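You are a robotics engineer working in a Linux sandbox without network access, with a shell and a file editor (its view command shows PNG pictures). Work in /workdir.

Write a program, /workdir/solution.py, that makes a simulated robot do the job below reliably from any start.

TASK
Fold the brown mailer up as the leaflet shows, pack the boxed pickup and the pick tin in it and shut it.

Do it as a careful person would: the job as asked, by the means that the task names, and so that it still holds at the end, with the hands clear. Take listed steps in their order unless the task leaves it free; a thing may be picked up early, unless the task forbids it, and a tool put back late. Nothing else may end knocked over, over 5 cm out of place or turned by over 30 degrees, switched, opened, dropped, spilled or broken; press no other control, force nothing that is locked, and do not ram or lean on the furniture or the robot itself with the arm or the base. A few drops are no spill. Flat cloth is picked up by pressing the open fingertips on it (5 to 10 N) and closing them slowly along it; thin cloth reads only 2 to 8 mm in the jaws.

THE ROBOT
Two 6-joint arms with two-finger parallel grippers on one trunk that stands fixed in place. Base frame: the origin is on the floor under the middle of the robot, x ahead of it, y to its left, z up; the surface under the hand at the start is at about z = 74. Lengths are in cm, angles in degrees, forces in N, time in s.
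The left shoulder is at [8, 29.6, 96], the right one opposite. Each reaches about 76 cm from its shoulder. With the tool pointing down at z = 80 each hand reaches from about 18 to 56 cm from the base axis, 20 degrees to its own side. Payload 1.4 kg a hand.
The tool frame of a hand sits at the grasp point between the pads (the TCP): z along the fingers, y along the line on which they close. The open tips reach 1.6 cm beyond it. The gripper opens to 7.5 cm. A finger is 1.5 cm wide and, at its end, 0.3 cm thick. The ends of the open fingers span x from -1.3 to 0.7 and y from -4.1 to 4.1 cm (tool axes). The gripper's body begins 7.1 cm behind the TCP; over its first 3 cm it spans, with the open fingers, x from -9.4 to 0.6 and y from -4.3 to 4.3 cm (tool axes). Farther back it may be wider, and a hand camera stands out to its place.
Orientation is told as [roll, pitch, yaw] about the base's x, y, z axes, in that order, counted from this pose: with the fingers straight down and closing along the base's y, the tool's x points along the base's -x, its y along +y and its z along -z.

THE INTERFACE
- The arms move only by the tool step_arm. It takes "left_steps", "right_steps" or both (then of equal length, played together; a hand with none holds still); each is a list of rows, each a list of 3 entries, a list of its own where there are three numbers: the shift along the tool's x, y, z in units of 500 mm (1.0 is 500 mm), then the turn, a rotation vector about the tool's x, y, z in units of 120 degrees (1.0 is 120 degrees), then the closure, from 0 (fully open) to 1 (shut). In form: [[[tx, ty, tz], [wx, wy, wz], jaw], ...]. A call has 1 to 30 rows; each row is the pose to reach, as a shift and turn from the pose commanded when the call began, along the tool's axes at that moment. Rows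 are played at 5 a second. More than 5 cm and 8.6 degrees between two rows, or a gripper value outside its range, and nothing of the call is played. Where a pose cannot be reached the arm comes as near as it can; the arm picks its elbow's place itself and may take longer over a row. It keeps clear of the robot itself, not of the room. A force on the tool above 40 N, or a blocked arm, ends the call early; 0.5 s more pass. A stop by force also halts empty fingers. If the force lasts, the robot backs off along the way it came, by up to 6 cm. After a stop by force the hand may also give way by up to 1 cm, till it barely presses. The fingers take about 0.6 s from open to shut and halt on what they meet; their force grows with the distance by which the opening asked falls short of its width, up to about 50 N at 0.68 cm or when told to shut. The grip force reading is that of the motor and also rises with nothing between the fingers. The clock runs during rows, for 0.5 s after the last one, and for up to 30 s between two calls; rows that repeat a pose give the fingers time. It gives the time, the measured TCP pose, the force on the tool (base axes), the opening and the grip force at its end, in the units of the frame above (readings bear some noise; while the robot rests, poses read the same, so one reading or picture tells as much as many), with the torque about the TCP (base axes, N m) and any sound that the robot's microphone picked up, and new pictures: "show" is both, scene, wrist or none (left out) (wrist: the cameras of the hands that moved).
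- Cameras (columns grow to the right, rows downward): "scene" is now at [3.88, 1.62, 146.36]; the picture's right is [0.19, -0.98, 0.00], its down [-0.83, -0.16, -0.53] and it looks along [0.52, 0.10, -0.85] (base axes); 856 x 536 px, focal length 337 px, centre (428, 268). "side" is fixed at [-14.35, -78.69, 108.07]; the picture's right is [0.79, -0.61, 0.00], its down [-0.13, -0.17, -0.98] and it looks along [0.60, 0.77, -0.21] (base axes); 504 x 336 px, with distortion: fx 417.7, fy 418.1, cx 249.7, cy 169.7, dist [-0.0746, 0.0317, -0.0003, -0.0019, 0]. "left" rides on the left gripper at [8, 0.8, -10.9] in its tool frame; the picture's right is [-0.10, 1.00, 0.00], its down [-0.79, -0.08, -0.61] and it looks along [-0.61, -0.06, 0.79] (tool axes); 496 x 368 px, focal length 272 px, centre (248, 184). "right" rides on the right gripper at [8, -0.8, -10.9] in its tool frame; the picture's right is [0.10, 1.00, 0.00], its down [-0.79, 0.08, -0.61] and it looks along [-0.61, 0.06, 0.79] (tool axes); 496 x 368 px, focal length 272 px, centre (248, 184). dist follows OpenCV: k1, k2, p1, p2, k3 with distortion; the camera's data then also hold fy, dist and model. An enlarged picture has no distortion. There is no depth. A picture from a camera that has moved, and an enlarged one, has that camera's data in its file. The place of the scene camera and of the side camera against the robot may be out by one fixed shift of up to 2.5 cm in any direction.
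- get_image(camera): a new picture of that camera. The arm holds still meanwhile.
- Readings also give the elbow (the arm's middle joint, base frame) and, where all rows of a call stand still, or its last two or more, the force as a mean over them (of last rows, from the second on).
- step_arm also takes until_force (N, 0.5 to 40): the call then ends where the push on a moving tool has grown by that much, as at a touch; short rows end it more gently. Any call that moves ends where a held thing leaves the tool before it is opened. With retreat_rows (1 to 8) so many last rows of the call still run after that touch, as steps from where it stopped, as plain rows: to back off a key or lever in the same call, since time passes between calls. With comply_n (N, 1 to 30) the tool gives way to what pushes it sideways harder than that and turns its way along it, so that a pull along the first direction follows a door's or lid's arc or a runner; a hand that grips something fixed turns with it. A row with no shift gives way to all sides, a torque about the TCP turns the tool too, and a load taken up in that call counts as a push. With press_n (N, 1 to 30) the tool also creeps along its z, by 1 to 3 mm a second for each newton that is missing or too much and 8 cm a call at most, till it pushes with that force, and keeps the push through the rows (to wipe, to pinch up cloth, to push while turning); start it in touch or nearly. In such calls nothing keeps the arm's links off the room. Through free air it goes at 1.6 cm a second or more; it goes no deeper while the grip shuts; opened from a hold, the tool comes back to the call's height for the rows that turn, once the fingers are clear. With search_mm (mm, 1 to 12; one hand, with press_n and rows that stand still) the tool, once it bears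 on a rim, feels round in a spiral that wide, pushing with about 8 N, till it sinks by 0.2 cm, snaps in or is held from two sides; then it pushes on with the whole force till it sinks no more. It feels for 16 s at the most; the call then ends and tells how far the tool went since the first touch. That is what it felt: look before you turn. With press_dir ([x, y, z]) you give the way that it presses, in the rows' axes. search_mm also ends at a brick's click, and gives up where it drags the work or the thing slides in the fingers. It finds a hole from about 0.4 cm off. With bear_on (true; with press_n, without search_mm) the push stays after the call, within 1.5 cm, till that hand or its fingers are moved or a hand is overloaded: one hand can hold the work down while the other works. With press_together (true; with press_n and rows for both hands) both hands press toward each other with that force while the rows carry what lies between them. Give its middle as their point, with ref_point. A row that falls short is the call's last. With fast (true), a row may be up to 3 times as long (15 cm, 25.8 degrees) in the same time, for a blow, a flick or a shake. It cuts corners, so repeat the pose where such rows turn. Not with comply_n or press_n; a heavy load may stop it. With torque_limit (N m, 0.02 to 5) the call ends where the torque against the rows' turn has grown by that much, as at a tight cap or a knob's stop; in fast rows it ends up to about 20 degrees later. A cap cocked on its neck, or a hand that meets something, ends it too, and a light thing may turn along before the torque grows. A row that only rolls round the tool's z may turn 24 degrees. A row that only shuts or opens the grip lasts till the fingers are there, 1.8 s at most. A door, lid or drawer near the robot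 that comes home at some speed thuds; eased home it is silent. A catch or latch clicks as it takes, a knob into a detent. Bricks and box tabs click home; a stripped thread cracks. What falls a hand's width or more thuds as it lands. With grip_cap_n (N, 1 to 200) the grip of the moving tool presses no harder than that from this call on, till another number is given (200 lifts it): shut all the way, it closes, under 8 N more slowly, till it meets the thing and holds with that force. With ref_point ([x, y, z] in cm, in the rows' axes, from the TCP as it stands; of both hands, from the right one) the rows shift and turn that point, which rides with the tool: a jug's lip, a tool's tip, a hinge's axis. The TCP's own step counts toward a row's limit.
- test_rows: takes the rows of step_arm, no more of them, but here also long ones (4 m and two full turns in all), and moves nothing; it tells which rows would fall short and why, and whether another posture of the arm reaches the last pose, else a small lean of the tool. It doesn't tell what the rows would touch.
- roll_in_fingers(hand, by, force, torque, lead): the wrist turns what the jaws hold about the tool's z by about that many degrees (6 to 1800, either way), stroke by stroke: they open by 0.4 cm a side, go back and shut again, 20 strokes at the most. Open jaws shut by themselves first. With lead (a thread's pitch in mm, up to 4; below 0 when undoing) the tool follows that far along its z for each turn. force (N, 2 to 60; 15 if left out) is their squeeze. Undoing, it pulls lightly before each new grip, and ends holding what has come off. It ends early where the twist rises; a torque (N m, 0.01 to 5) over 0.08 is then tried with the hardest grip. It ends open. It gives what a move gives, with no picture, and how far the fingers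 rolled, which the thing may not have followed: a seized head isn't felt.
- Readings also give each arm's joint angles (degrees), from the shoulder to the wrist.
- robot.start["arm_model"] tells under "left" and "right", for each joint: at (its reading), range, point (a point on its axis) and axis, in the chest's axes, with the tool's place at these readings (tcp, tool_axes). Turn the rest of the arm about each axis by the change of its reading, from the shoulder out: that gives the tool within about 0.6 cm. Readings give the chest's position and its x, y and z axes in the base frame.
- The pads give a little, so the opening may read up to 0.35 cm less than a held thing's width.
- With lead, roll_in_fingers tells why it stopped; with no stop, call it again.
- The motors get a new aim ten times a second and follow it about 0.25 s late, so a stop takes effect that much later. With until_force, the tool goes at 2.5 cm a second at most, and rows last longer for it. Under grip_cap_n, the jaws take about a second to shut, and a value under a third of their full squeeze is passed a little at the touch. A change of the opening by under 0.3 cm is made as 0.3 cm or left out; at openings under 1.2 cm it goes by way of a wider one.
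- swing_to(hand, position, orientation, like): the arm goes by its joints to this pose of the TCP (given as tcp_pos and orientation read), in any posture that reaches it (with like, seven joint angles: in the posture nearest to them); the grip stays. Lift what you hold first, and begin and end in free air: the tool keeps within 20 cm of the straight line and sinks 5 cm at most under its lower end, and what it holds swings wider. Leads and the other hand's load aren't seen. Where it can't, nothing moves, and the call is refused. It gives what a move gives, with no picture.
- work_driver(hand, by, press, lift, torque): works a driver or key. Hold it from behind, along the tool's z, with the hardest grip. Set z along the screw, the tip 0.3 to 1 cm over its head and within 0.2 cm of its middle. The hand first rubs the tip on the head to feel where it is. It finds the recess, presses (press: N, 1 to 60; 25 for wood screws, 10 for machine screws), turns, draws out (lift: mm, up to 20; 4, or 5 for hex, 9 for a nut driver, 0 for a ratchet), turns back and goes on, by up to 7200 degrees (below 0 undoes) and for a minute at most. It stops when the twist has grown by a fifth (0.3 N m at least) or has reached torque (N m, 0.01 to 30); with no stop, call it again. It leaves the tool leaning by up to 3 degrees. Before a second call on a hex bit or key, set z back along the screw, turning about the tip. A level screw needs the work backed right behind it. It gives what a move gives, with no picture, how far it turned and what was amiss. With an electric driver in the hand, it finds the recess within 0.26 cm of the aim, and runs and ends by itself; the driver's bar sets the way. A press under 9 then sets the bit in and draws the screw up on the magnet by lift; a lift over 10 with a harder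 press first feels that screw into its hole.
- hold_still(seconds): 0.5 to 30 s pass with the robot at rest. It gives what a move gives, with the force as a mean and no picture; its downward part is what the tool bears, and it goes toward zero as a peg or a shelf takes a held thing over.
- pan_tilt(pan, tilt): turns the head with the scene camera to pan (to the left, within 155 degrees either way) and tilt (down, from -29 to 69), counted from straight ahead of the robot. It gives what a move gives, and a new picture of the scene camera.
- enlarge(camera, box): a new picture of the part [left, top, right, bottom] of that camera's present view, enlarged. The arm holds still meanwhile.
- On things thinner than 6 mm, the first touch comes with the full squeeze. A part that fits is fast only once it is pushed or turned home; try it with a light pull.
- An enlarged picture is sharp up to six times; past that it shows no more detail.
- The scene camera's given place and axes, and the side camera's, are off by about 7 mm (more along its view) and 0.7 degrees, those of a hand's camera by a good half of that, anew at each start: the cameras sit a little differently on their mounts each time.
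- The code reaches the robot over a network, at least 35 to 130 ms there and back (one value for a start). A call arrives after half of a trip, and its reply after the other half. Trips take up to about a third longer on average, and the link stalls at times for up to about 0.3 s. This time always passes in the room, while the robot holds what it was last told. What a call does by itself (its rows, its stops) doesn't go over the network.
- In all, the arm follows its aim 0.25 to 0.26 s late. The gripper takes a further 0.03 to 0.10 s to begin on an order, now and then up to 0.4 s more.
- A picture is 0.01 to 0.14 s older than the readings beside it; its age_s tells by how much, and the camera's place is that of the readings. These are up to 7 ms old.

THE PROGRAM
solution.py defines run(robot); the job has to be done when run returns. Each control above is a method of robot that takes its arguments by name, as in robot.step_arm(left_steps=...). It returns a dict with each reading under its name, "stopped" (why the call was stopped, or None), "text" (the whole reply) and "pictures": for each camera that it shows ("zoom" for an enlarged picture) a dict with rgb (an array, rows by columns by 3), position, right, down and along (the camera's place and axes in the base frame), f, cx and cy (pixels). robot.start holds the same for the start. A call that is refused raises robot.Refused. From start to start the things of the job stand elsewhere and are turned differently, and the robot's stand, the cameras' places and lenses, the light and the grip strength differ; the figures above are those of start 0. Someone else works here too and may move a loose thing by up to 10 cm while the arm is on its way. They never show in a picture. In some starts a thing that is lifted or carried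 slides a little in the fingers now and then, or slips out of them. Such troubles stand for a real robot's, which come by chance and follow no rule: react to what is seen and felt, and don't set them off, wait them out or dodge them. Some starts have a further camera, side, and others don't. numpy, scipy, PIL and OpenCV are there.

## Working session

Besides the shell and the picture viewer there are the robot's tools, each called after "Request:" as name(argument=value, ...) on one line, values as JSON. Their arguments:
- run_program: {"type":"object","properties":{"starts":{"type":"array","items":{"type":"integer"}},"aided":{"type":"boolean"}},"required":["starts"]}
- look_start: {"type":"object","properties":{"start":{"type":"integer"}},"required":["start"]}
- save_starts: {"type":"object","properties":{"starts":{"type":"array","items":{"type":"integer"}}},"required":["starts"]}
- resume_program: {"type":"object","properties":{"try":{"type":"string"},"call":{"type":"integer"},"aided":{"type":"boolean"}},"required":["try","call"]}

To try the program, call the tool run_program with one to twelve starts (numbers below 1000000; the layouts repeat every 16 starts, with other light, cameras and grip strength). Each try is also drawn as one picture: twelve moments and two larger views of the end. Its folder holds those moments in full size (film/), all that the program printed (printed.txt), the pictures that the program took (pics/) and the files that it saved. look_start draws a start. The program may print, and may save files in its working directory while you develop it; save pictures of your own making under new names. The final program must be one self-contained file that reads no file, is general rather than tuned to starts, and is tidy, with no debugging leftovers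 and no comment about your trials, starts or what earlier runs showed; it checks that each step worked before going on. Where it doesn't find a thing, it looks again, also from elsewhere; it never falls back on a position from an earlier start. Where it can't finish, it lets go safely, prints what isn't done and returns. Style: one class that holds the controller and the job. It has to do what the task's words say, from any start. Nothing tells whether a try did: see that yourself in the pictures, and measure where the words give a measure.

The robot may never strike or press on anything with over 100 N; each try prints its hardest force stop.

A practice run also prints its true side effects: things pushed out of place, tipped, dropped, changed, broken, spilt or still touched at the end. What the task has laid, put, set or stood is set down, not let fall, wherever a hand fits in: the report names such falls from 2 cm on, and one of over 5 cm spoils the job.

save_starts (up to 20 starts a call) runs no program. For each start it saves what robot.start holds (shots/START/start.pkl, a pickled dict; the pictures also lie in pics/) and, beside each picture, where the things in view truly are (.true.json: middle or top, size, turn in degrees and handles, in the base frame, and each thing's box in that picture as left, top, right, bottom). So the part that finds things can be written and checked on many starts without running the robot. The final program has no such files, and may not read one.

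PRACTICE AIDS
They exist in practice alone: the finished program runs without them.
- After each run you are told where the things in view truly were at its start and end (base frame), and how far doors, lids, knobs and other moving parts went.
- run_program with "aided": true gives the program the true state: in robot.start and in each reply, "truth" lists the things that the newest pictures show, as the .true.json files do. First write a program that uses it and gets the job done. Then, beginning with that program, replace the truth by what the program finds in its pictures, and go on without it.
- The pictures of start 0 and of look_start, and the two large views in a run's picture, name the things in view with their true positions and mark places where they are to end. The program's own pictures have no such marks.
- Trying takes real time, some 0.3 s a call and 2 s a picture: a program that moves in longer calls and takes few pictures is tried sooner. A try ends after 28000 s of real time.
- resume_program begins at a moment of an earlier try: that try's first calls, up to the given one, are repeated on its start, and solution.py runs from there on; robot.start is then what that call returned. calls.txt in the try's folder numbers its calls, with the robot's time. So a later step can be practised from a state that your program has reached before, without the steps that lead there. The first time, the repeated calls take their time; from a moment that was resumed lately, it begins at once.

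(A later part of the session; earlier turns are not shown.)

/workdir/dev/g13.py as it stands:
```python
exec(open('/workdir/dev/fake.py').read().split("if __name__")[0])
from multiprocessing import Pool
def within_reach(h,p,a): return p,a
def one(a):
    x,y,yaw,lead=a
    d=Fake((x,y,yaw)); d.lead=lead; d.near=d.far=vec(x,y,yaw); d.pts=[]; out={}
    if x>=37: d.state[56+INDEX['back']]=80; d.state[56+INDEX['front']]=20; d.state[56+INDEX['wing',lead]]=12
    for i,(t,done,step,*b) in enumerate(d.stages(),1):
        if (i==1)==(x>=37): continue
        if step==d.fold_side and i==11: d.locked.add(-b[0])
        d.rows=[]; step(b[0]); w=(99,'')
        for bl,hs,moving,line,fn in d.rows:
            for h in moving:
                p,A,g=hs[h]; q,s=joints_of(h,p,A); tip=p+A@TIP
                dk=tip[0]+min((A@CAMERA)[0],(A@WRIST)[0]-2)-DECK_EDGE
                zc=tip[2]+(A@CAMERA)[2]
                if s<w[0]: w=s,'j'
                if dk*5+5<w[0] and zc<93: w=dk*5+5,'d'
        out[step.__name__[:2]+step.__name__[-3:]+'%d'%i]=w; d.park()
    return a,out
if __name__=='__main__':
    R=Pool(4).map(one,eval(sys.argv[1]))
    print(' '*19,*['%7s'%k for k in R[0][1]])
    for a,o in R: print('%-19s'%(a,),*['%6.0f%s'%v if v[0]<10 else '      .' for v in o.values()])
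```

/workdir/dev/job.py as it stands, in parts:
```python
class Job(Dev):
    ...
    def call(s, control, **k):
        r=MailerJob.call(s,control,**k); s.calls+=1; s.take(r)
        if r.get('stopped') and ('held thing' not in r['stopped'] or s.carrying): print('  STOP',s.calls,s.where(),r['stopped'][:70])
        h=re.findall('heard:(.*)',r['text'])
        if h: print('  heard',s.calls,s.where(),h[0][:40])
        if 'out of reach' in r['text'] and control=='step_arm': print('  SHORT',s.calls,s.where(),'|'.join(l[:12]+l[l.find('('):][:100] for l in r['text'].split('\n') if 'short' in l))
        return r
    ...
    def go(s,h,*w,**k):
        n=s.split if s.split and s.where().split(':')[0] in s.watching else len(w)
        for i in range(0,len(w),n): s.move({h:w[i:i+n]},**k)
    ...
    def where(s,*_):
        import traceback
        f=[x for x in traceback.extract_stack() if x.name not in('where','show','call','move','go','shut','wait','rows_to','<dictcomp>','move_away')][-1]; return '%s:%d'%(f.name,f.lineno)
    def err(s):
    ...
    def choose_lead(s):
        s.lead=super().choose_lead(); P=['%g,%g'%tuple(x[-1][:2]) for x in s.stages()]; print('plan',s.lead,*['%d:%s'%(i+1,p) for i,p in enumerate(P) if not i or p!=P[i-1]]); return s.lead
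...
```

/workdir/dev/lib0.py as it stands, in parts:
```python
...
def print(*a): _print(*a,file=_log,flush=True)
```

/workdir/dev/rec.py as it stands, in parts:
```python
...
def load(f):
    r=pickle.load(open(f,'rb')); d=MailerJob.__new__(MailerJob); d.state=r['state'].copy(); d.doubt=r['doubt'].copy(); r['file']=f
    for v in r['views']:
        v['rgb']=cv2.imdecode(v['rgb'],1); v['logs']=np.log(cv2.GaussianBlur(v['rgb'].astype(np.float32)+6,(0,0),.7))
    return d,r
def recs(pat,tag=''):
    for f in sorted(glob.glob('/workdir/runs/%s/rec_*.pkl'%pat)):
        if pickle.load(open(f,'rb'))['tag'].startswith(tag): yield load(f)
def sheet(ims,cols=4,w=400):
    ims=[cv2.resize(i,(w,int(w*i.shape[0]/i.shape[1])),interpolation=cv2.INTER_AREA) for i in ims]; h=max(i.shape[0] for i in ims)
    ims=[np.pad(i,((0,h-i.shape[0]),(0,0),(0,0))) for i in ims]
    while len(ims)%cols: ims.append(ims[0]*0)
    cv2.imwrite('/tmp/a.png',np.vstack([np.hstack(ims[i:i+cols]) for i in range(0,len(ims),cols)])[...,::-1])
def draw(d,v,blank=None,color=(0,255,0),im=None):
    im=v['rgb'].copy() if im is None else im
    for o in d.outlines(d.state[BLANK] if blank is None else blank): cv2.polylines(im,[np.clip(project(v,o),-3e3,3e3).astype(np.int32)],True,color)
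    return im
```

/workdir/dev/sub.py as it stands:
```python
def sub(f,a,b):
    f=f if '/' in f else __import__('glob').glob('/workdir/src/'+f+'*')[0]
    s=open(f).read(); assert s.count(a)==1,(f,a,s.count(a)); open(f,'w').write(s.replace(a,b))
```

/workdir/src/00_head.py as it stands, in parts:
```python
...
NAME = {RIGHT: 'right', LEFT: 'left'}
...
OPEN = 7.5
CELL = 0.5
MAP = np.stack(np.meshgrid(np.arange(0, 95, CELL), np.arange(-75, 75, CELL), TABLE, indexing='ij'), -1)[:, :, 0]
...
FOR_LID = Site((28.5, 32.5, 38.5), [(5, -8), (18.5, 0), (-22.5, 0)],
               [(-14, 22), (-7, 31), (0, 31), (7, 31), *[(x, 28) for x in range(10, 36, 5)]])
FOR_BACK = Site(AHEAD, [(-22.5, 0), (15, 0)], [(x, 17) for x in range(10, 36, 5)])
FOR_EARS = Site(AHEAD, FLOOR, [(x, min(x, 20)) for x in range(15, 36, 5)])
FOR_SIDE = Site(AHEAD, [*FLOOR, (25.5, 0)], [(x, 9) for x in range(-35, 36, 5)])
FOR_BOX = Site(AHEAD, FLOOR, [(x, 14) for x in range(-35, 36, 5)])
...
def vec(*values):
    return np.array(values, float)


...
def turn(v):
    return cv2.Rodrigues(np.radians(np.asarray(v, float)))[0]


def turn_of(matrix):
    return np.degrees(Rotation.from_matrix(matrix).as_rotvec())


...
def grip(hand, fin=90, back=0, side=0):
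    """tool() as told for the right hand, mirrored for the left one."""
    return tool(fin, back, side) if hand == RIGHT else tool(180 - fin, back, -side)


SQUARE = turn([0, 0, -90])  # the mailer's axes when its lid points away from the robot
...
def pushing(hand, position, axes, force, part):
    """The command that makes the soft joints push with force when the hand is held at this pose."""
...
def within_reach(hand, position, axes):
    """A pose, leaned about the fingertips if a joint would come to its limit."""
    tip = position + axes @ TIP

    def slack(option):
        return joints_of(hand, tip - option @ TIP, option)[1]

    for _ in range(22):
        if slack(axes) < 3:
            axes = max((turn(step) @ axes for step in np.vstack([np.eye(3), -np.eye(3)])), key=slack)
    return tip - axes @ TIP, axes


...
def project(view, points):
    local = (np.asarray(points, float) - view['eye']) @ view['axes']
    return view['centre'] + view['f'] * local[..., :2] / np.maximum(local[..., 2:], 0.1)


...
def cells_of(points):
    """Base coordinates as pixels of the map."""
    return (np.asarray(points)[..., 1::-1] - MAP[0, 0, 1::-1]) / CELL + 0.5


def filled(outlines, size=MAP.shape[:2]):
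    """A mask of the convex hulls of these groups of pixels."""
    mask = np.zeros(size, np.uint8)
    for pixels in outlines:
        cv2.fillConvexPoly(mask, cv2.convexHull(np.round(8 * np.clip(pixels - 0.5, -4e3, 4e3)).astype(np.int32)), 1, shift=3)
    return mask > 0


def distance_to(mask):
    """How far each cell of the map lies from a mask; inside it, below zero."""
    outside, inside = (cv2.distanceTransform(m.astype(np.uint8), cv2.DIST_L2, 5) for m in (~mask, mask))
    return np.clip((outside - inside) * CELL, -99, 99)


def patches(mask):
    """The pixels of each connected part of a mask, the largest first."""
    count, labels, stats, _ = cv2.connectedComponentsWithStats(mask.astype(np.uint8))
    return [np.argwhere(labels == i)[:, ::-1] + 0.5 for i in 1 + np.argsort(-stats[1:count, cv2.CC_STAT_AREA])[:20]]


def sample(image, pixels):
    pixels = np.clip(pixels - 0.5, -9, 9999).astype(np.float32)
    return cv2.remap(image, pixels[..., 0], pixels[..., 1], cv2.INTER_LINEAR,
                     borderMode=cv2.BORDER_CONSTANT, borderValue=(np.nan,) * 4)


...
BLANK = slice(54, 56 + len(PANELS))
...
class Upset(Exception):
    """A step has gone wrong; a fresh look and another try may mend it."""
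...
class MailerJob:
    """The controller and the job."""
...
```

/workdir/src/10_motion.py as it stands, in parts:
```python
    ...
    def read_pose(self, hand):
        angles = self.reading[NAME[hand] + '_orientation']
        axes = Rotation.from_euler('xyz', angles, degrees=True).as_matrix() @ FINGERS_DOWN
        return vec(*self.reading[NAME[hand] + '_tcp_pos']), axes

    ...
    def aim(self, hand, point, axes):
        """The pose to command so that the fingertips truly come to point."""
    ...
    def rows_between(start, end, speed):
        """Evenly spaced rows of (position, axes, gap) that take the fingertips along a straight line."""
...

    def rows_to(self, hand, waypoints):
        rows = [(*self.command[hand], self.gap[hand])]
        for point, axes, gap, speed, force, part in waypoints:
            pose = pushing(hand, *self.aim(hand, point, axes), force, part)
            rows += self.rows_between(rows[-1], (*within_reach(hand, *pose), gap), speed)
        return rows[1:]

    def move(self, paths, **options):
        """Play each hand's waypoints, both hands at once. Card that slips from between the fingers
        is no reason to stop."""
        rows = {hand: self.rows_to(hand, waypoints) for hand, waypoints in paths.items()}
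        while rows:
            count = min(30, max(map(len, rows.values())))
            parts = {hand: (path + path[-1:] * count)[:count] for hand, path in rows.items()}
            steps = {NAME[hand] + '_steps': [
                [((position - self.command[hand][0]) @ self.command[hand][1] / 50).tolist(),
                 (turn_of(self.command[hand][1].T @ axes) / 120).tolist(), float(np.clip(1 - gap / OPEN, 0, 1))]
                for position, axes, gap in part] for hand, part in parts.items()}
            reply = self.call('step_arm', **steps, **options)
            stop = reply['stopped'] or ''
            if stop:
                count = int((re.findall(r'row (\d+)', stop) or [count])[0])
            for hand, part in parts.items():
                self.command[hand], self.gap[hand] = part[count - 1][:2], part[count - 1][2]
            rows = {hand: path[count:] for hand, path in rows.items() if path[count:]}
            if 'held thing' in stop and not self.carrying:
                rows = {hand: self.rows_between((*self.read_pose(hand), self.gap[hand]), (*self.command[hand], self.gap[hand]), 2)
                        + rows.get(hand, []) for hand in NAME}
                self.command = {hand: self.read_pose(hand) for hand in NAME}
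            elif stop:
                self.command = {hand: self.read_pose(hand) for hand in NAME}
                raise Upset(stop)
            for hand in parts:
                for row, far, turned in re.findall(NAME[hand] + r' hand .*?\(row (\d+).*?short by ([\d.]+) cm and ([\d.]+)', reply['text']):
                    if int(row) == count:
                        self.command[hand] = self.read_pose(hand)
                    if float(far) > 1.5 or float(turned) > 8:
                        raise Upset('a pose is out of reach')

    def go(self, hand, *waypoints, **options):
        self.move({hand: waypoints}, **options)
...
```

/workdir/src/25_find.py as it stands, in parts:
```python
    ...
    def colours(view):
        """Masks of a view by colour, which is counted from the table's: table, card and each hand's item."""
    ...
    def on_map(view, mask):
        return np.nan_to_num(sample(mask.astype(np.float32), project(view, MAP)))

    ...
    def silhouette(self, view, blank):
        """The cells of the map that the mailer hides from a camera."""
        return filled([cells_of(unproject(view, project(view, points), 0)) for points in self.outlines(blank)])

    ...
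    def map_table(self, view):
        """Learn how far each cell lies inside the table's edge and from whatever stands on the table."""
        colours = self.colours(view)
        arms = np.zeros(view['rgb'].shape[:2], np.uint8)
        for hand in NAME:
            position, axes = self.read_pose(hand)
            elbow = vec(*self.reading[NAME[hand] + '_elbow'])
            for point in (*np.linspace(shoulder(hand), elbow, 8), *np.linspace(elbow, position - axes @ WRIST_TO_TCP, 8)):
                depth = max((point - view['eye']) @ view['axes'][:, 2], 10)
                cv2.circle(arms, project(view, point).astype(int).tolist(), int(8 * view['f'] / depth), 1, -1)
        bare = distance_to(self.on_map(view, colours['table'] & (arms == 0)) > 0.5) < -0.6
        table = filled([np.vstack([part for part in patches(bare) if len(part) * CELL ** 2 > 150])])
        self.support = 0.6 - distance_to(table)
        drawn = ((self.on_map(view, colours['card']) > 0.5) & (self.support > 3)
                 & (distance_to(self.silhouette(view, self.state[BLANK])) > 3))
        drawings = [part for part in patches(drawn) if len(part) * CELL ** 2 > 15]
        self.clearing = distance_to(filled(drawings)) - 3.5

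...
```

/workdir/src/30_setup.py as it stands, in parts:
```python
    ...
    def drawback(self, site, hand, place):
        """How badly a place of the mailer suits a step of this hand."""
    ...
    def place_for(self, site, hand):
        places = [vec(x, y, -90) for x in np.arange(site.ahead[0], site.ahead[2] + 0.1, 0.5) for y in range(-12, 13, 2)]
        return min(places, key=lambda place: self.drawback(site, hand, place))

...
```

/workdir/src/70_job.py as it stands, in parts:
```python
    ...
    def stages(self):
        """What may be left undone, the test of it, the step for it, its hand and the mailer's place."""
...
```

```bash
cd /workdir && python3 - <<'E'
import sys,re; sys.path.insert(0,'dev')
from sub import sub
sub('00',"""        if slack(axes) < 3:
            axes = max((turn(step) @ axes for step in np.vstack([np.eye(3), -np.eye(3)])), key=slack)
""","""        if slack(axes) > 2.5:
            break
        axes = max((turn(step) @ axes for step in np.vstack([np.eye(3), -np.eye(3)])), key=slack)
""")
s=open('src/10_motion.py').read(); a=s.index("    def rows_to("); b=s.index("    def go(")
s=s[:a]+'''    def rows_to(self, hand, waypoints):
        rows = [(*self.command[hand], self.gap[hand])]
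        for point, axes, gap, speed, force, part in waypoints:
            end = within_reach(hand, *pushing(hand, *self.aim(hand, point, axes), force, part))
            for *pose, opening in self.rows_between(rows[-1], (*end, gap), speed):
                rows += self.rows_between(rows[-1], (*within_reach(hand, *pose), opening), speed)
        return rows[1:]

    def play(self, rows, **options):
        """One call of step_arm. Returns the rows that are left, why it stopped and the hands that fell short."""
        count = min(30, max(map(len, rows.values())))
        parts = {hand: (path + path[-1:] * count)[:count] for hand, path in rows.items()}
        steps = {NAME[hand] + '_steps': [
            [((position - self.command[hand][0]) @ self.command[hand][1] / 50).tolist(),
             (turn_of(self.command[hand][1].T @ axes) / 120).tolist(), float(np.clip(1 - gap / OPEN, 0, 1))]
            for position, axes, gap in part] for hand, part in parts.items()}
        reply = self.call('step_arm', **steps, **options)
        stop = reply['stopped'] or ''
        short = {hand: int(row) for hand in parts
                 for row in re.findall(NAME[hand] + r' hand .*?\\(row (\\d+).*?short by', reply['text'])}
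        count = min([count, *short.values(), *map(int, re.findall(r'row (\\d+)', stop)[:1])])
        for hand, part in parts.items():
            self.command[hand], self.gap[hand] = part[count - 1][:2], part[count - 1][2]
        return {hand: path[count:] for hand, path in rows.items() if path[count:]}, stop, short

    def move(self, paths, **options):
        """Take each hand through its waypoints, both hands at once. Card that slips from between the
        fingers, or a few rows that fall short, are no reason to give up."""
        rows = {hand: self.rows_to(hand, waypoints) for hand, waypoints in paths.items()}
        mishaps = 0
        while rows:
            rows, stop, short = self.play(rows, **options)
            for hand in NAME if stop else short:
                ahead = [(*self.command[hand], self.gap[hand])] * bool(stop) + rows.get(hand, [])
                self.command[hand] = self.read_pose(hand)
                if ahead:
                    rows[hand] = self.rows_between((*self.command[hand], self.gap[hand]), ahead[0], 2.5) + ahead[1:]
            mishaps += bool(stop or short)
            if mishaps > 6 or stop and (self.carrying or 'held thing' not in stop):
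                raise Upset(stop or 'a pose is out of reach')

'''+s[b:]
open('src/10_motion.py','w').write(s)
sub('25',"self.clearing = distance_to(filled(drawings)) - 3.5","self.clearing = distance_to(distance_to(filled(drawings)) < 8) + 4.5")
sub('dev/job.py',"'rows_to','<dictcomp>'","'rows_to','play','<dictcomp>'")
E
cat > /tmp/p.py <<'E'
exec(open('/workdir/dev/rec.py').read())
seen=set()
for f in sorted(glob.glob('/workdir/runs/*/ck_1.pkl'))[::-1]:
    n=f.split('/')[-2].split('_')[1]; ck=pickle.load(open(f,'rb'))
    if n in seen or 'clearing' not in ck: continue
    seen.add(n); d=MailerJob.__new__(MailerJob); d.__dict__.update(ck); d.clearing=distance_to(d.clearing<4.5)+4.5; d.lead=d.choose_lead()
    S=list(d.stages()); P=['%g,%g'%tuple(x[-1][:2]) for x in S]
    print(n,d.lead,*['%d:%s'%(i+1,p) for i,p in enumerate(P) if not i or p!=P[i-1]],'|',*['%.0f'%d.drawback(s,h,d.place_for(s,h)) for s,h in((FOR_LID,d.lead),(FOR_BACK,d.lead),(FOR_EARS,1),(FOR_EARS,-1),(FOR_SIDE,1),(FOR_SIDE,-1),(FOR_BOX,1))])
E
python3 /tmp/p.py; python3 dev/g13.py "[(39.5,0,-90,1)]"; dev/mk full
```

```text
start7 -1 1:32.5,0 2:39.5,0 9:38.5,12 10:39.5,0 | 0 0 23 0 0 0 0
start6 1 1:32.5,0 2:39.5,0 | 0 0 0 0 0 0 0
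start12 1 1:31.5,2 2:39.5,0 | 1 0 0 0 0 0 0
start1 -1 1:33,-12 2:39.5,0 9:38.5,-2 10:39.5,-10 11:39.5,0 | 3 0 9 0 0 2 0
start8 1 1:32.5,0 2:39.5,0 | 0 0 0 0 0 0 0
start3 1 1:32.5,0 2:39.5,0 | 0 0 0 0 0 0 0
start0 1 1:36,0 2:39.5,0 | 4 0 0 0 0 0 0
start5 -1 1:38,0 2:39.5,0 | 6 0 0 0 0 0 0
start4 1 1:32.5,0 2:39.5,0 | 0 0 0 0 0 0 0
start2 1 1:32.5,0 2:39.5,0 | 0 0 0 0 0 0 0
start13 1 1:32.5,0 2:39.5,0 | 0 0 0 0 0 0 0
                     crack2  sting3  raont4  spear5  spear6  raont7  foars8  foars9 foide10 foide11 paack12 paack13 fouck14 foing15 foing16 shlid17
(39.5, 0, -90, 1)         .       .       .       .       .       .     10j     10j       .       .       .       .       .       .       .       .
```

```bash
cd /workdir && cat > /tmp/t.py <<'E'
exec(open('/workdir/dev/rec.py').read())
ck=pickle.load(open('/workdir/runs/103_start7/ck_1.pkl','rb')); c=ck['clearing']; c2=distance_to(c<4.5)+4.5
for y in (7,0,-7,-14,-21,-28,-35): print(y,[(x,float(sample(c,cells_of(vec(x,y))[None,None])[0,0].round(1)),float(sample(c2,cells_of(vec(x,y))[None,None])[0,0].round(1))) for x in (57,60,63.5)])
d,r=next(recs('103_start7','survey')); v=r['views'][0]; print(r['T'].keys().__len__(),[ (k,t['centre'],t.get('size'),t.get('yaw')) for k,t in r['T'].items() if 'mailer' not in k], ck['bias'])
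im=v['rgb'].copy(); b=d.state[BLANK].copy(); b[:3]=32.5,0,-90; im=draw(d,v,b)
for p in MAP[(np.abs(c2)<.26)]: cv2.circle(im,project(v,p).astype(int).tolist(),0,(255,0,0))
sheet([im[60:330,250:700]],1,1200)
E
python3 /tmp/t.py
```

```text
7 [(57, 11.399999618530273, 11.5), (60, 9.100000381469727, 9.399999618530273), (63.5, 6.699999809265137, 7.0)]
0 [(57, 7.800000190734863, 7.800000190734863), (60, 4.900000095367432, 5.0), (63.5, 2.0, 1.7999999523162842)]
-7 [(57, 6.300000190734863, 6.599999904632568), (60, 4.099999904632568, 4.0), (63.5, 0.6000000238418579, 0.5)]
-14 [(57, 1.899999976158142, 1.7000000476837158), (60, -0.6000000238418579, -0.800000011920929), (63.5, -3.0, -3.200000047683716)]
-21 [(57, 0.800000011920929, 0.20000000298023224), (60, -1.399999976158142, -2.799999952316284), (63.5, -4.599999904632568, -6.300000190734863)]
-28 [(57, -2.5, -2.5999999046325684), (60, -5.599999904632568, -5.599999904632568), (63.5, -6.199999809265137, -7.199999809265137)]
-35 [(57, -3.0, -3.200000047683716), (60, -4.900000095367432, -4.800000190734863), (63.5, -6.0, -6.400000095367432)]
16 [('boxed pickup', [43.0, 15.1, 75.3], [9.0, 5.0, 2.7], 26.0), ('pick tin', [44.8, -45.2, 74.8], [5.4, 5.4, 1.7], -157.0)] [ 0.6 -0.2 -0.4]
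```

View /tmp/a.png

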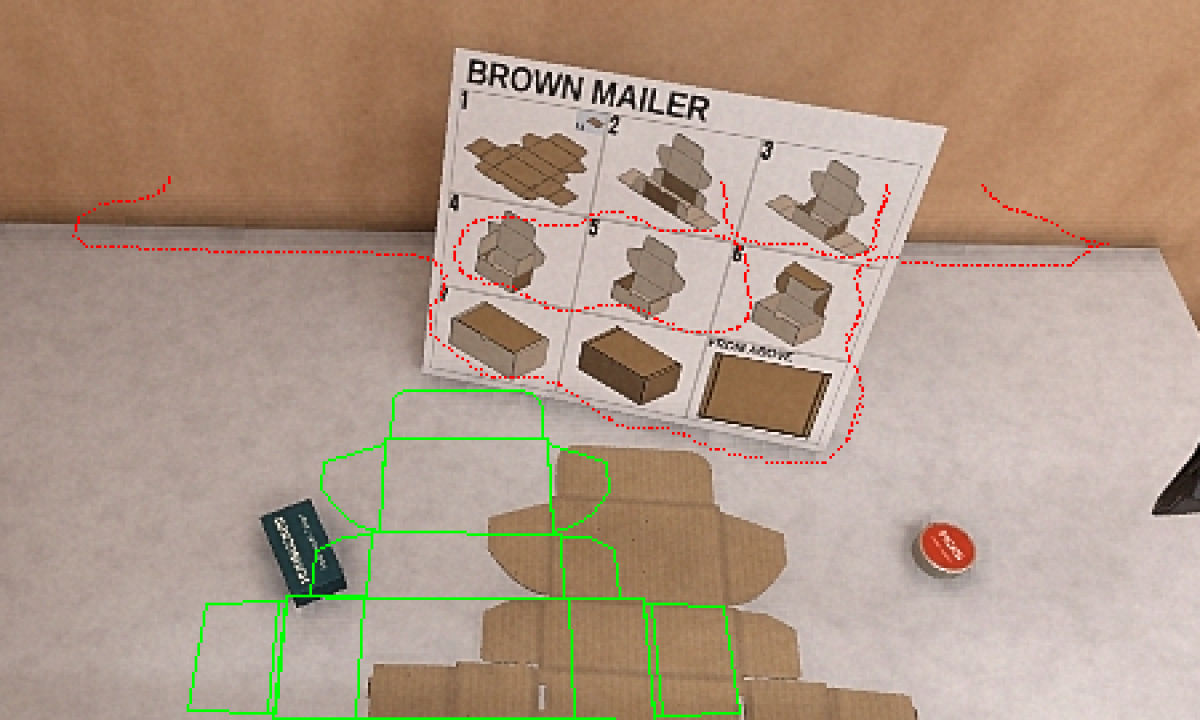

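```bash
cd /workdir && python3 - <<'E'
import sys,re; sys.path.insert(0,'dev')
from sub import sub
sub('25','''        drawn = ((self.on_map(view, colours['card']) > 0.5) & (self.support > 3)
                 & (distance_to(self.silhouette(view, self.state[BLANK])) > 3))
        drawings = [part for part in patches(drawn) if len(part) * CELL ** 2 > 15]
        self.clearing = distance_to(distance_to(filled(drawings)) < 8) + 4.5
''','''        elsewhere = (self.support > 3) & (distance_to(self.silhouette(view, self.state[BLANK])) > 2)
        brown = patches((self.on_map(view, colours['card']) > 0.5) & elsewhere)
        drawings = filled([part for part in brown if len(part) * CELL ** 2 > 15])
        ink = cv2.morphologyEx(view['logs'][..., 1], cv2.MORPH_BLACKHAT, np.ones((5, 5))) > 0.12
        leaflet = drawings | (self.on_map(view, ink) > 0.5) & elsewhere & (distance_to(drawings) < 8)
        self.clearing = distance_to(distance_to(leaflet) < 8) + 6
''')
sub('25',"and from whatever stands on the table.","and from the leaflet, which is known by its drawings.")
E
cat > /tmp/t.py <<'E'
exec(open('/workdir/dev/rec.py').read())
seen=set(); ims=[]
for f in sorted(glob.glob('/workdir/runs/*/ck_1.pkl'))[::-1]:
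    run=f.split('/')[-2]; n=run.split('_')[1]; ck=pickle.load(open(f,'rb'))
    if n in seen or 'clearing' not in ck: continue
    seen.add(n); d,r=next(recs(run,'survey')); v=r['views'][0]
    d.reading=ck['reading']; d.read_pose=lambda h:(vec(32,-46*h,102),SQUARE@grip(h,70,30,0)); d.reading.update({NAME[h]+'_elbow':(5,-33*h,122) for h in NAME})
    d.map_table(v); d.lead=d.choose_lead(); S=list(d.stages()); P=['%g,%g'%tuple(x[-1][:2]) for x in S]
    print(n,d.lead,*['%d:%s'%(i+1,p) for i,p in enumerate(P) if not i or p!=P[i-1]],'|',*['%.0f'%d.drawback(s,h,d.place_for(s,h)) for s,h in((FOR_LID,d.lead),(FOR_BACK,d.lead),(FOR_EARS,1),(FOR_EARS,-1),(FOR_SIDE,1),(FOR_SIDE,-1),(FOR_BOX,1))])
    b=d.state[BLANK].copy(); b[:3]=S[0][-1]; im=draw(d,v,b)
    for p in MAP[(np.abs(d.clearing)<.3)]: cv2.circle(im,project(v,p).astype(int).tolist(),1,(255,0,0))
    ims.append(im[50:370,190:690])
sheet(ims,4,400)
E
python3 /tmp/t.py
```

```text
start7 -1 1:29.5,4 2:39.5,0 9:38.5,10 10:39.5,0 | 4 0 28 0 0 0 0
start6 1 1:32.5,0 2:39.5,0 | 0 0 0 0 0 0 0
start12 1 1:31,-2 2:39.5,0 | 2 0 0 0 0 0 0
start1 -1 1:33,-12 2:39.5,0 9:38.5,-4 10:39.5,-10 11:39.5,0 | 3 0 11 0 0 2 0
start8 1 1:32.5,0 2:39.5,0 | 0 0 0 0 0 0 0
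start3 1 1:32.5,0 2:39.5,0 | 0 0 0 0 0 0 0
start0 1 1:36,0 2:39.5,0 | 4 0 0 0 0 0 0
start5 -1 1:38,0 2:39.5,0 | 6 0 0 0 0 0 0
start4 1 1:32.5,0 2:39.5,0 | 0 0 0 0 0 0 0
start2 1 1:32.5,0 2:39.5,0 | 0 0 0 0 0 0 0
start13 1 1:32.5,0 2:39.5,0 | 0 0 0 0 0 0 0
```

View /tmp/a.png

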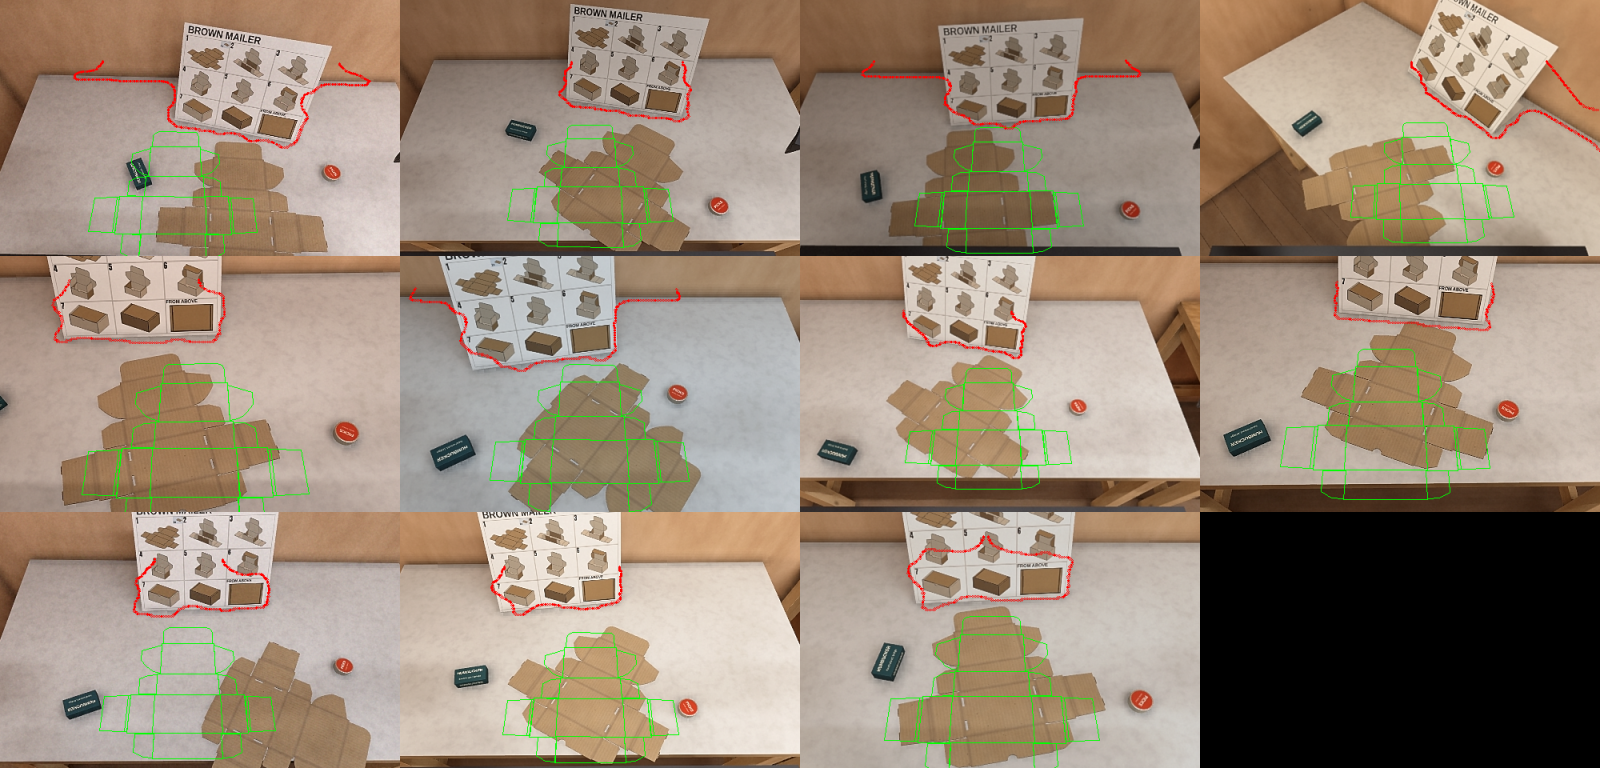

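```bash
cd /workdir && python3 - <<'E'
import sys,re; sys.path.insert(0,'dev')
from sub import sub
sub('25','''        drawings = filled([part for part in brown if len(part) * CELL ** 2 > 15])
        ink = cv2.morphologyEx(view['logs'][..., 1], cv2.MORPH_BLACKHAT, np.ones((5, 5))) > 0.12
        leaflet = drawings | (self.on_map(view, ink) > 0.5) & elsewhere & (distance_to(drawings) < 8)
''','''        from_drawings = distance_to(filled([part for part in brown if len(part) * CELL ** 2 > 15]))
        ink = cv2.morphologyEx(view['logs'][..., 1], cv2.MORPH_BLACKHAT, np.ones((5, 5))) > 0.09
        leaflet = (from_drawings < 1.6) | (self.on_map(view, ink) > 0.5) & elsewhere & (from_drawings < 8)
''')
E
python3 /tmp/t.py; dev/mk full
```

```text
start7 -1 1:29,4 2:39.5,0 4:38.5,0 8:39.5,0 9:38.5,12 10:39.5,0 12:38.5,0 | 4 0 37 0 0 0 1
start6 1 1:32.5,0 2:39.5,0 | 0 0 0 0 0 0 0
start12 1 1:29.5,2 2:39.5,0 | 3 0 0 0 0 0 0
start1 -1 1:33,-12 2:39.5,0 9:38.5,-2 10:39.5,-10 11:39.5,0 | 3 0 18 0 0 2 0
start8 1 1:32.5,0 2:39.5,0 | 0 0 0 0 0 0 0
start3 1 1:32.5,-2 2:39.5,0 9:38.5,0 10:39.5,0 | 0 0 0 1 0 0 0
start0 1 1:36,0 2:39.5,0 | 4 0 0 0 0 0 0
start5 -1 1:38,0 2:39.5,0 | 6 0 0 0 0 0 0
start4 1 1:32.5,0 2:39.5,0 | 0 0 0 0 0 0 0
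start2 1 1:32.5,0 2:39.5,0 | 0 0 0 0 0 0 0
start13 1 1:32.5,0 2:39.5,0 | 0 0 0 0 0 0 0
```

Request:
run_program(starts=[1,6,7,12], aided=true)

```text
start 1: the program ran to its end; ended at 83 s after 67 calls; force stops 0; side effects: order pickup on the floor; order pickup was dropped, not set down; picture: runs/105_start1/film.png
truly, at the start (base frame, cm): brown mailer middle [40.9, 5.4, 74.1], turned 106.0 degrees; boxed pickup middle [60.8, 30.8, 75.3], turned 137.0 degrees; brown mailer inside top [40.5, 5.2, 74.3], turned 106.0 degrees; pick tin middle [42.8, -31.2, 74.8], turned 137.0 degrees; brown mailer left back ear middle [35.6, -8.2, 74.1], turned to 0.0 degrees (shut 90.0, open 0.0); brown mailer left lid wing middle [26.7, -10.1, 74.1], turned to 0.0 degrees (shut 90.0, open 0.0); brown mailer left outer wall middle [44.5, -6.9, 74.1], turned to -0.0 degrees (shut 90.0, open 0.0); brown mailer back wall middle [32.2, 2.8, 74.1], turned to -0.0 degrees (shut 90.0, open 0.0); brown mailer lid middle [23.6, 0.2, 74.1], turned to -0.0 degrees (shut 90.0, open 0.0); brown mailer left wall top middle [45.6, -10.6, 74.1], turned to 0.0 degrees (shut 90.0, open 0.0); brown mailer left inner wall middle [46.6, -14.1, 74.1], turned to 0.0 degrees (shut 90.0, open 0.0); brown mailer tuck flap middle [15.4, -2.2, 74.1], turned to -0.0 degrees (shut 90.0, open 0.0); brown mailer left front ear middle [52.8, -3.2, 74.1], turned to -0.0 degrees (shut 90.0, open 0.0); brown mailer right lid wing middle [20.6, 10.6, 74.1], turned to -0.0 degrees (shut 90.0, open 0.0); brown mailer right back ear middle [29.0, 13.9, 74.1], turned to -0.0 degrees (shut 90.0, open 0.0); brown mailer front wall middle [49.6, 7.9, 74.1], turned to 0.0 degrees (shut 90.0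, open 0.0)
truly, at the end (base frame, cm): 
truly, parts that move: brown mailer left back ear turns from 90 (shut) to 0 (open) degrees: 0 at the start, 0 to 0 on the way, 0 at the end; brown mailer left lid wing turns from 90 (shut) to 0 (open) degrees: 0 at the start, 0 to 0 on the way, 0 at the end; brown mailer left outer wall turns from 90 (shut) to 0 (open) degrees: -0 at the start, -0 to -0 on the way, -0 at the end; brown mailer back wall turns from 90 (shut) to 0 (open) degrees: -0 at the start, -0 to -0 on the way, -0 at the end; brown mailer lid turns from 90 (shut) to 0 (open) degrees: -0 at the start, -0 to -0 on the way, -0 at the end; brown mailer left wall top turns from 90 (shut) to 0 (open) degrees: 0 at the start, 0 to 0 on the way, 0 at the end; brown mailer left inner wall turns from 90 (shut) to 0 (open) degrees: 0 at the start, 0 to 0 on the way, 0 at the end; brown mailer tuck flap turns from 90 (shut) to 0 (open) degrees: -0 at the start, -0 to -0 on the way, -0 at the end

start 6: the program ran to its end; ended at 981 s after 494 calls; force stops 1, the hardest at 40 N; side effects: none; picture: runs/105_start6/film.png
truly, at the start (base frame, cm): brown mailer middle [34.3, -7.1, 74.1], turned -124.0 degrees; boxed pickup middle [59.0, 22.6, 75.3], turned -107.0 degrees; brown mailer inside top [34.6, -7.3, 74.3], turned -124.0 degrees; pick tin middle [31.5, -38.5, 74.8], turned -53.0 degrees; brown mailer right back ear middle [35.2, -21.7, 74.1], turned to 0.0 degrees (shut 90.0, open 0.0); brown mailer right wall top middle [25.0, -20.8, 74.1], turned to 0.0 degrees (shut 90.0, open 0.0); brown mailer right outer wall middle [27.1, -17.7, 74.1], turned to -0.0 degrees (shut 90.0, open 0.0); brown mailer right inner wall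 middle [22.9, -23.9, 74.1], turned to 0.0 degrees (shut 90.0, open 0.0); brown mailer right lid wing middle [43.1, -26.2, 74.1], turned to 0.0 degrees (shut 90.0, open 0.0); brown mailer back wall middle [41.8, -12.3, 74.1], turned to -0.0 degrees (shut 90.0, open 0.0); brown mailer right front ear middle [20.4, -11.6, 74.1], turned to -0.0 degrees (shut 90.0, open 0.0); brown mailer lid middle [49.2, -17.3, 74.1], turned to -0.0 degrees (shut 90.0, open 0.0); brown mailer front wall middle [26.8, -2.0, 74.1], turned to 0.0 degrees (shut 90.0, open 0.0); brown mailer tuck flap middle [56.3, -22.1, 74.1], turned to -0.0 degrees (shut 90.0, open 0.0); brown mailer left back ear middle [48.2, -2.6, 74.1], turned to 0.0 degrees (shut 90.0, open 0.0); brown mailer left lid wing middle [55.3, -8.4, 74.1], turned to 0.0 degrees (shut 90.0, open 0.0)
truly, at the end (base frame, cm): brown mailer middle [38.9, 0.1, 74.1], turned -90.0 degrees; boxed pickup middle [39.6, 3.6, 75.6], turned -179.0 degrees; brown mailer inside top [39.3, 0.1, 74.3], turned -90.0 degrees; pick tin middle [39.6, -2.9, 75.1], turned 7.0 degrees; brown mailer left wall top middle [38.8, 9.1, 81.1], turned to 82.0 degrees (shut 90.0, open 0.0); brown mailer right wall top middle [38.9, -8.9, 81.1], turned to 84.0 degrees (shut 90.0, open 0.0); brown mailer left outer wall middle [38.8, 9.5, 77.6], turned to 89.7 degrees (shut 90.0, open 0.0); brown mailer right outer wall middle [39.0, -9.2, 77.6], turned to 89.6 degrees (shut 90.0, open 0.0); brown mailer left front ear middle [35.7, 9.1, 77.5], turned to 89.5 degrees (shut 90.0, open 0.0); brown mailer right front ear middle [35.8, -8.9, 77.5], turned to 89.5 degrees (shut 90.0, open 0.0); brown mailer left inner wall middle [38.8, 8.8, 77.7], turned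 to 97.3 degrees (shut 90.0, open 0.0); brown mailer right inner wall middle [38.9, -8.5, 77.7], turned to 95.3 degrees (shut 90.0, open 0.0); brown mailer right lid wing middle [39.1, -7.8, 78.3], turned to 96.2 degrees (shut 90.0, open 0.0); brown mailer left back ear middle [41.9, 9.1, 77.4], turned to 89.5 degrees (shut 90.0, open 0.0); brown mailer left lid wing middle [39.0, 7.8, 78.3], turned to 102.4 degrees (shut 90.0, open 0.0); brown mailer right back ear middle [42.0, -8.9, 77.4], turned to 89.5 degrees (shut 90.0, open 0.0)
truly, parts that move: brown mailer right back ear turns from 90 (shut) to 0 (open) degrees: 0 at the start, -63.9 to 159.2 on the way, 89.5 at the end; brown mailer right wall top turns from 90 (shut) to 0 (open) degrees: 0 at the start, 0 to 99.4 on the way, 84 at the end; brown mailer right outer wall turns from 90 (shut) to 0 (open) degrees: -0 at the start, -0 to 90.3 on the way, 89.6 at the end; brown mailer right inner wall turns from 90 (shut) to 0 (open) degrees: 0 at the start, -0.1 to 109.3 on the way, 95.3 at the end; brown mailer right lid wing turns from 90 (shut) to 0 (open) degrees: 0 at the start, -22.9 to 161.3 on the way, 96.2 at the end; brown mailer back wall turns from 90 (shut) to 0 (open) degrees: -0 at the start, -0.1 to 157.9 on the way, 91 at the end; brown mailer right front ear turns from 90 (shut) to 0 (open) degrees: -0 at the start, -71 to 155.3 on the way, 89.5 at the end; brown mailer lid turns from 90 (shut) to 0 (open) degrees: -0 at the start, -2.2 to 91.5 on the way, 91.3 at the end

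start 7: the program ran to its end; ended at 977 s after 523 calls; force stops 0; side effects: none; picture: runs/105_start7/film.png
truly, at the start (base frame, cm): brown mailer middle [26.5, -15.5, 74.1], turned -92.0 degrees; boxed pickup middle [43.0, 15.1, 75.3], turned 26.0 degrees; brown mailer inside top [26.9, -15.5, 74.3], turned -92.0 degrees; pick tin middle [44.8, -45.2, 74.8], turned -157.0 degrees; brown mailer right inner wall middle [25.7, -35.7, 74.1], turned to 0.0 degrees (shut 90.0, open 0.0); brown mailer right wall top middle [25.8, -32.0, 74.1], turned to 0.0 degrees (shut 90.0, open 0.0); brown mailer left inner wall middle [27.4, 4.8, 74.1], turned to 0.0 degrees (shut 90.0, open 0.0); brown mailer right outer wall middle [26.0, -28.2, 74.1], turned to -0.0 degrees (shut 90.0, open 0.0); brown mailer right front ear middle [17.1, -26.6, 74.1], turned to -0.0 degrees (shut 90.0, open 0.0); brown mailer left wall top middle [27.2, 1.1, 74.1], turned to 0.0 degrees (shut 90.0, open 0.0); brown mailer right back ear middle [35.0, -27.3, 74.1], turned to 0.0 degrees (shut 90.0, open 0.0); brown mailer left outer wall middle [27.0, -2.7, 74.1], turned to -0.0 degrees (shut 90.0, open 0.0)
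truly, at the end (base frame, cm): brown mailer middle [38.7, -0.2, 74.1], turned -90.0 degrees; boxed pickup middle [38.8, 3.4, 75.6], turned 0.0 degrees; brown mailer inside top [39.1, -0.2, 74.3], turned -90.0 degrees; pick tin middle [38.7, -3.5, 75.1], turned -135.0 degrees; brown mailer left wall top middle [38.6, 8.8, 81.1], turned to 89.4 degrees (shut 90.0, open 0.0); brown mailer right wall top middle [38.8, -9.2, 81.1], turned to 88.2 degrees (shut 90.0, open 0.0); brown mailer left outer wall middle [38.6, 9.1, 77.6], turned to 89.6 degrees (shut 90.0, open 0.0); brown mailer left front ear middle [35.5, 8.8, 77.5], turned to 89.5 degrees (shut 90.0, open 0.0); brown mailer right outer wall middle [38.8, -9.6, 77.6], turned to 89.6 degrees (shut 90.0, open 0.0); brown mailer right front ear middle [35.6, -9.3, 77.5], turned to 89.5 degrees (shut 90.0, open 0.0); brown mailer left inner wall middle [38.6, 8.4, 77.7], turned to 90.0 degrees (shut 90.0, open 0.0); brown mailer right inner wall middle [38.8, -8.9, 77.7], turned to 91.2 degrees (shut 90.0, open 0.0); brown mailer left lid wing middle [38.8, 7.7, 78.3], turned to 96.6 degrees (shut 90.0, open 0.0); brown mailer left back ear middle [41.7, 8.8, 77.4], turned to 89.5 degrees (shut 90.0, open 0.0); brown mailer right lid wing middle [38.9, -8.0, 78.3], turned to 100.5 degrees (shut 90.0, open 0.0); brown mailer right back ear middle [41.9, -9.2, 77.4], turned to 89.5 degrees (shut 90.0, open 0.0)
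truly, parts that move: brown mailer right inner wall turns from 90 (shut) to 0 (open) degrees: 0 at the start, 0 to 109.2 on the way, 91.2 at the end; brown mailer right wall top turns from 90 (shut) to 0 (open) degrees: 0 at the start, -0.3 to 99.2 on the way, 88.2 at the end; brown mailer left inner wall turns from 90 (shut) to 0 (open) degrees: 0 at the start, 0 to 108.8 on the way, 90 at the end; brown mailer right outer wall turns from 90 (shut) to 0 (open) degrees: -0 at the start, -3.1 to 90.3 on the way, 89.6 at the end; brown mailer right front ear turns from 90 (shut) to 0 (open) degrees: -0 at the start, -67.9 to 158.9 on the way, 89.5 at the end; brown mailer left wall top turns from 90 (shut) to 0 (open) degrees: 0 at the start, -0.4 to 99.3 on the way, 89.4 at the end; brown mailer right back ear turns from 90 (shut) to 0 (open) degrees: 0 at the start, -47.6 to 149.7 on the way, 89.5 at the end; brown mailer left outer wall turns from 90 (shut) to 0 (open) degrees: -0 at the start, -0 to 90.4 on the way, 89.6 at the end

start 12: the program ran to its end; ended at 934 s after 466 calls; force stops 0; side effects: none; picture: runs/105_start12/film.png
truly, at the start (base frame, cm): brown mailer middle [28.5, 4.7, 74.1], turned -85.0 degrees; boxed pickup middle [36.3, 35.6, 75.3], turned -163.0 degrees; brown mailer inside top [28.9, 4.7, 74.3], turned -85.0 degrees; pick tin middle [29.1, -40.1, 74.8], turned -50.0 degrees; brown mailer left back ear middle [36.5, 16.9, 74.1], turned to 0.0 degrees (shut 90.0, open 0.0); brown mailer left outer wall middle [27.5, 17.5, 74.1], turned to -0.0 degrees (shut 90.0, open 0.0); brown mailer left wall top middle [27.1, 21.2, 74.1], turned to 0.0 degrees (shut 90.0, open 0.0); brown mailer left lid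 wing middle [45.6, 16.9, 74.1], turned to 0.0 degrees (shut 90.0, open 0.0); brown mailer left inner wall middle [26.8, 24.9, 74.1], turned to 0.0 degrees (shut 90.0, open 0.0); brown mailer back wall middle [37.6, 5.5, 74.1], turned to -0.0 degrees (shut 90.0, open 0.0); brown mailer lid middle [46.5, 6.2, 74.1], turned to -0.0 degrees (shut 90.0, open 0.0); brown mailer left front ear middle [18.6, 15.4, 74.1], turned to -0.0 degrees (shut 90.0, open 0.0); brown mailer right outer wall middle [29.6, -8.1, 74.1], turned to -0.0 degrees (shut 90.0, open 0.0); brown mailer right wall top middle [29.9, -11.8, 74.1], turned to 0.0 degrees (shut 90.0, open 0.0); brown mailer right front ear middle [20.5, -7.5, 74.1], turned to -0.0 degrees (shut 90.0, open 0.0); brown mailer right inner wall middle [30.2, -15.5, 74.1], turned to 0.0 degrees (shut 90.0, open 0.0)
truly, at the end (base frame, cm): brown mailer middle [38.6, -0.6, 74.1], turned -89.0 degrees; boxed pickup middle [38.5, 3.0, 75.6], turned -178.0 degrees; brown mailer inside top [39.0, -0.6, 74.3], turned -89.0 degrees; pick tin middle [38.0, -4.1, 75.1], turned 14.0 degrees; brown mailer right wall top middle [38.8, -9.6, 81.1], turned to 88.0 degrees (shut 90.0, open 0.0); brown mailer left wall top middle [38.4, 8.4, 81.1], turned to 88.9 degrees (shut 90.0, open 0.0); brown mailer right outer wall middle [38.8, -10.0, 77.6], turned to 89.6 degrees (shut 90.0, open 0.0); brown mailer left outer wall middle [38.4, 8.7, 77.6], turned to 89.6 degrees (shut 90.0, open 0.0); brown mailer right front ear middle [35.6, -9.7, 77.5], turned to 89.5 degrees (shut 90.0, open 0.0); brown mailer left front ear middle [35.2, 8.3, 77.5], turned to 89.5 degrees (shut 90.0, open 0.0); brown mailer right inner wall middle [38.8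, -9.3, 77.7], turned to 91.4 degrees (shut 90.0, open 0.0); brown mailer left inner wall middle [38.4, 8.0, 77.7], turned to 90.5 degrees (shut 90.0, open 0.0); brown mailer right lid wing middle [38.9, -8.7, 78.3], turned to 92.2 degrees (shut 90.0, open 0.0); brown mailer left back ear middle [41.5, 8.5, 77.4], turned to 89.5 degrees (shut 90.0, open 0.0); brown mailer left lid wing middle [38.6, 7.1, 78.3], turned to 101.2 degrees (shut 90.0, open 0.0); brown mailer right back ear middle [41.8, -9.6, 77.4], turned to 89.5 degrees (shut 90.0, open 0.0)
truly, parts that move: brown mailer left back ear turns from 90 (shut) to 0 (open) degrees: 0 at the start, -67.8 to 151.3 on the way, 89.5 at the end; brown mailer left outer wall turns from 90 (shut) to 0 (open) degrees: -0 at the start, -1.6 to 90.4 on the way, 89.6 at the end; brown mailer left wall top turns from 90 (shut) to 0 (open) degrees: 0 at the start, -0.4 to 99.4 on the way, 88.9 at the end; brown mailer left lid wing turns from 90 (shut) to 0 (open) degrees: 0 at the start, -1 to 169.5 on the way, 101.2 at the end; brown mailer left inner wall turns from 90 (shut) to 0 (open) degrees: 0 at the start, 0 to 109.5 on the way, 90.5 at the end; brown mailer back wall turns from 90 (shut) to 0 (open) degrees: -0 at the start, -0.2 to 159.1 on the way, 91.1 at the end; brown mailer lid turns from 90 (shut) to 0 (open) degrees: -0 at the start, -5.5 to 91.3 on the way, 91.3 at the end; brown mailer left front ear turns from 90 (shut) to 0 (open) degrees: -0 at the start, -69.2 to 159.3 on the way, 89.5 at the end
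```

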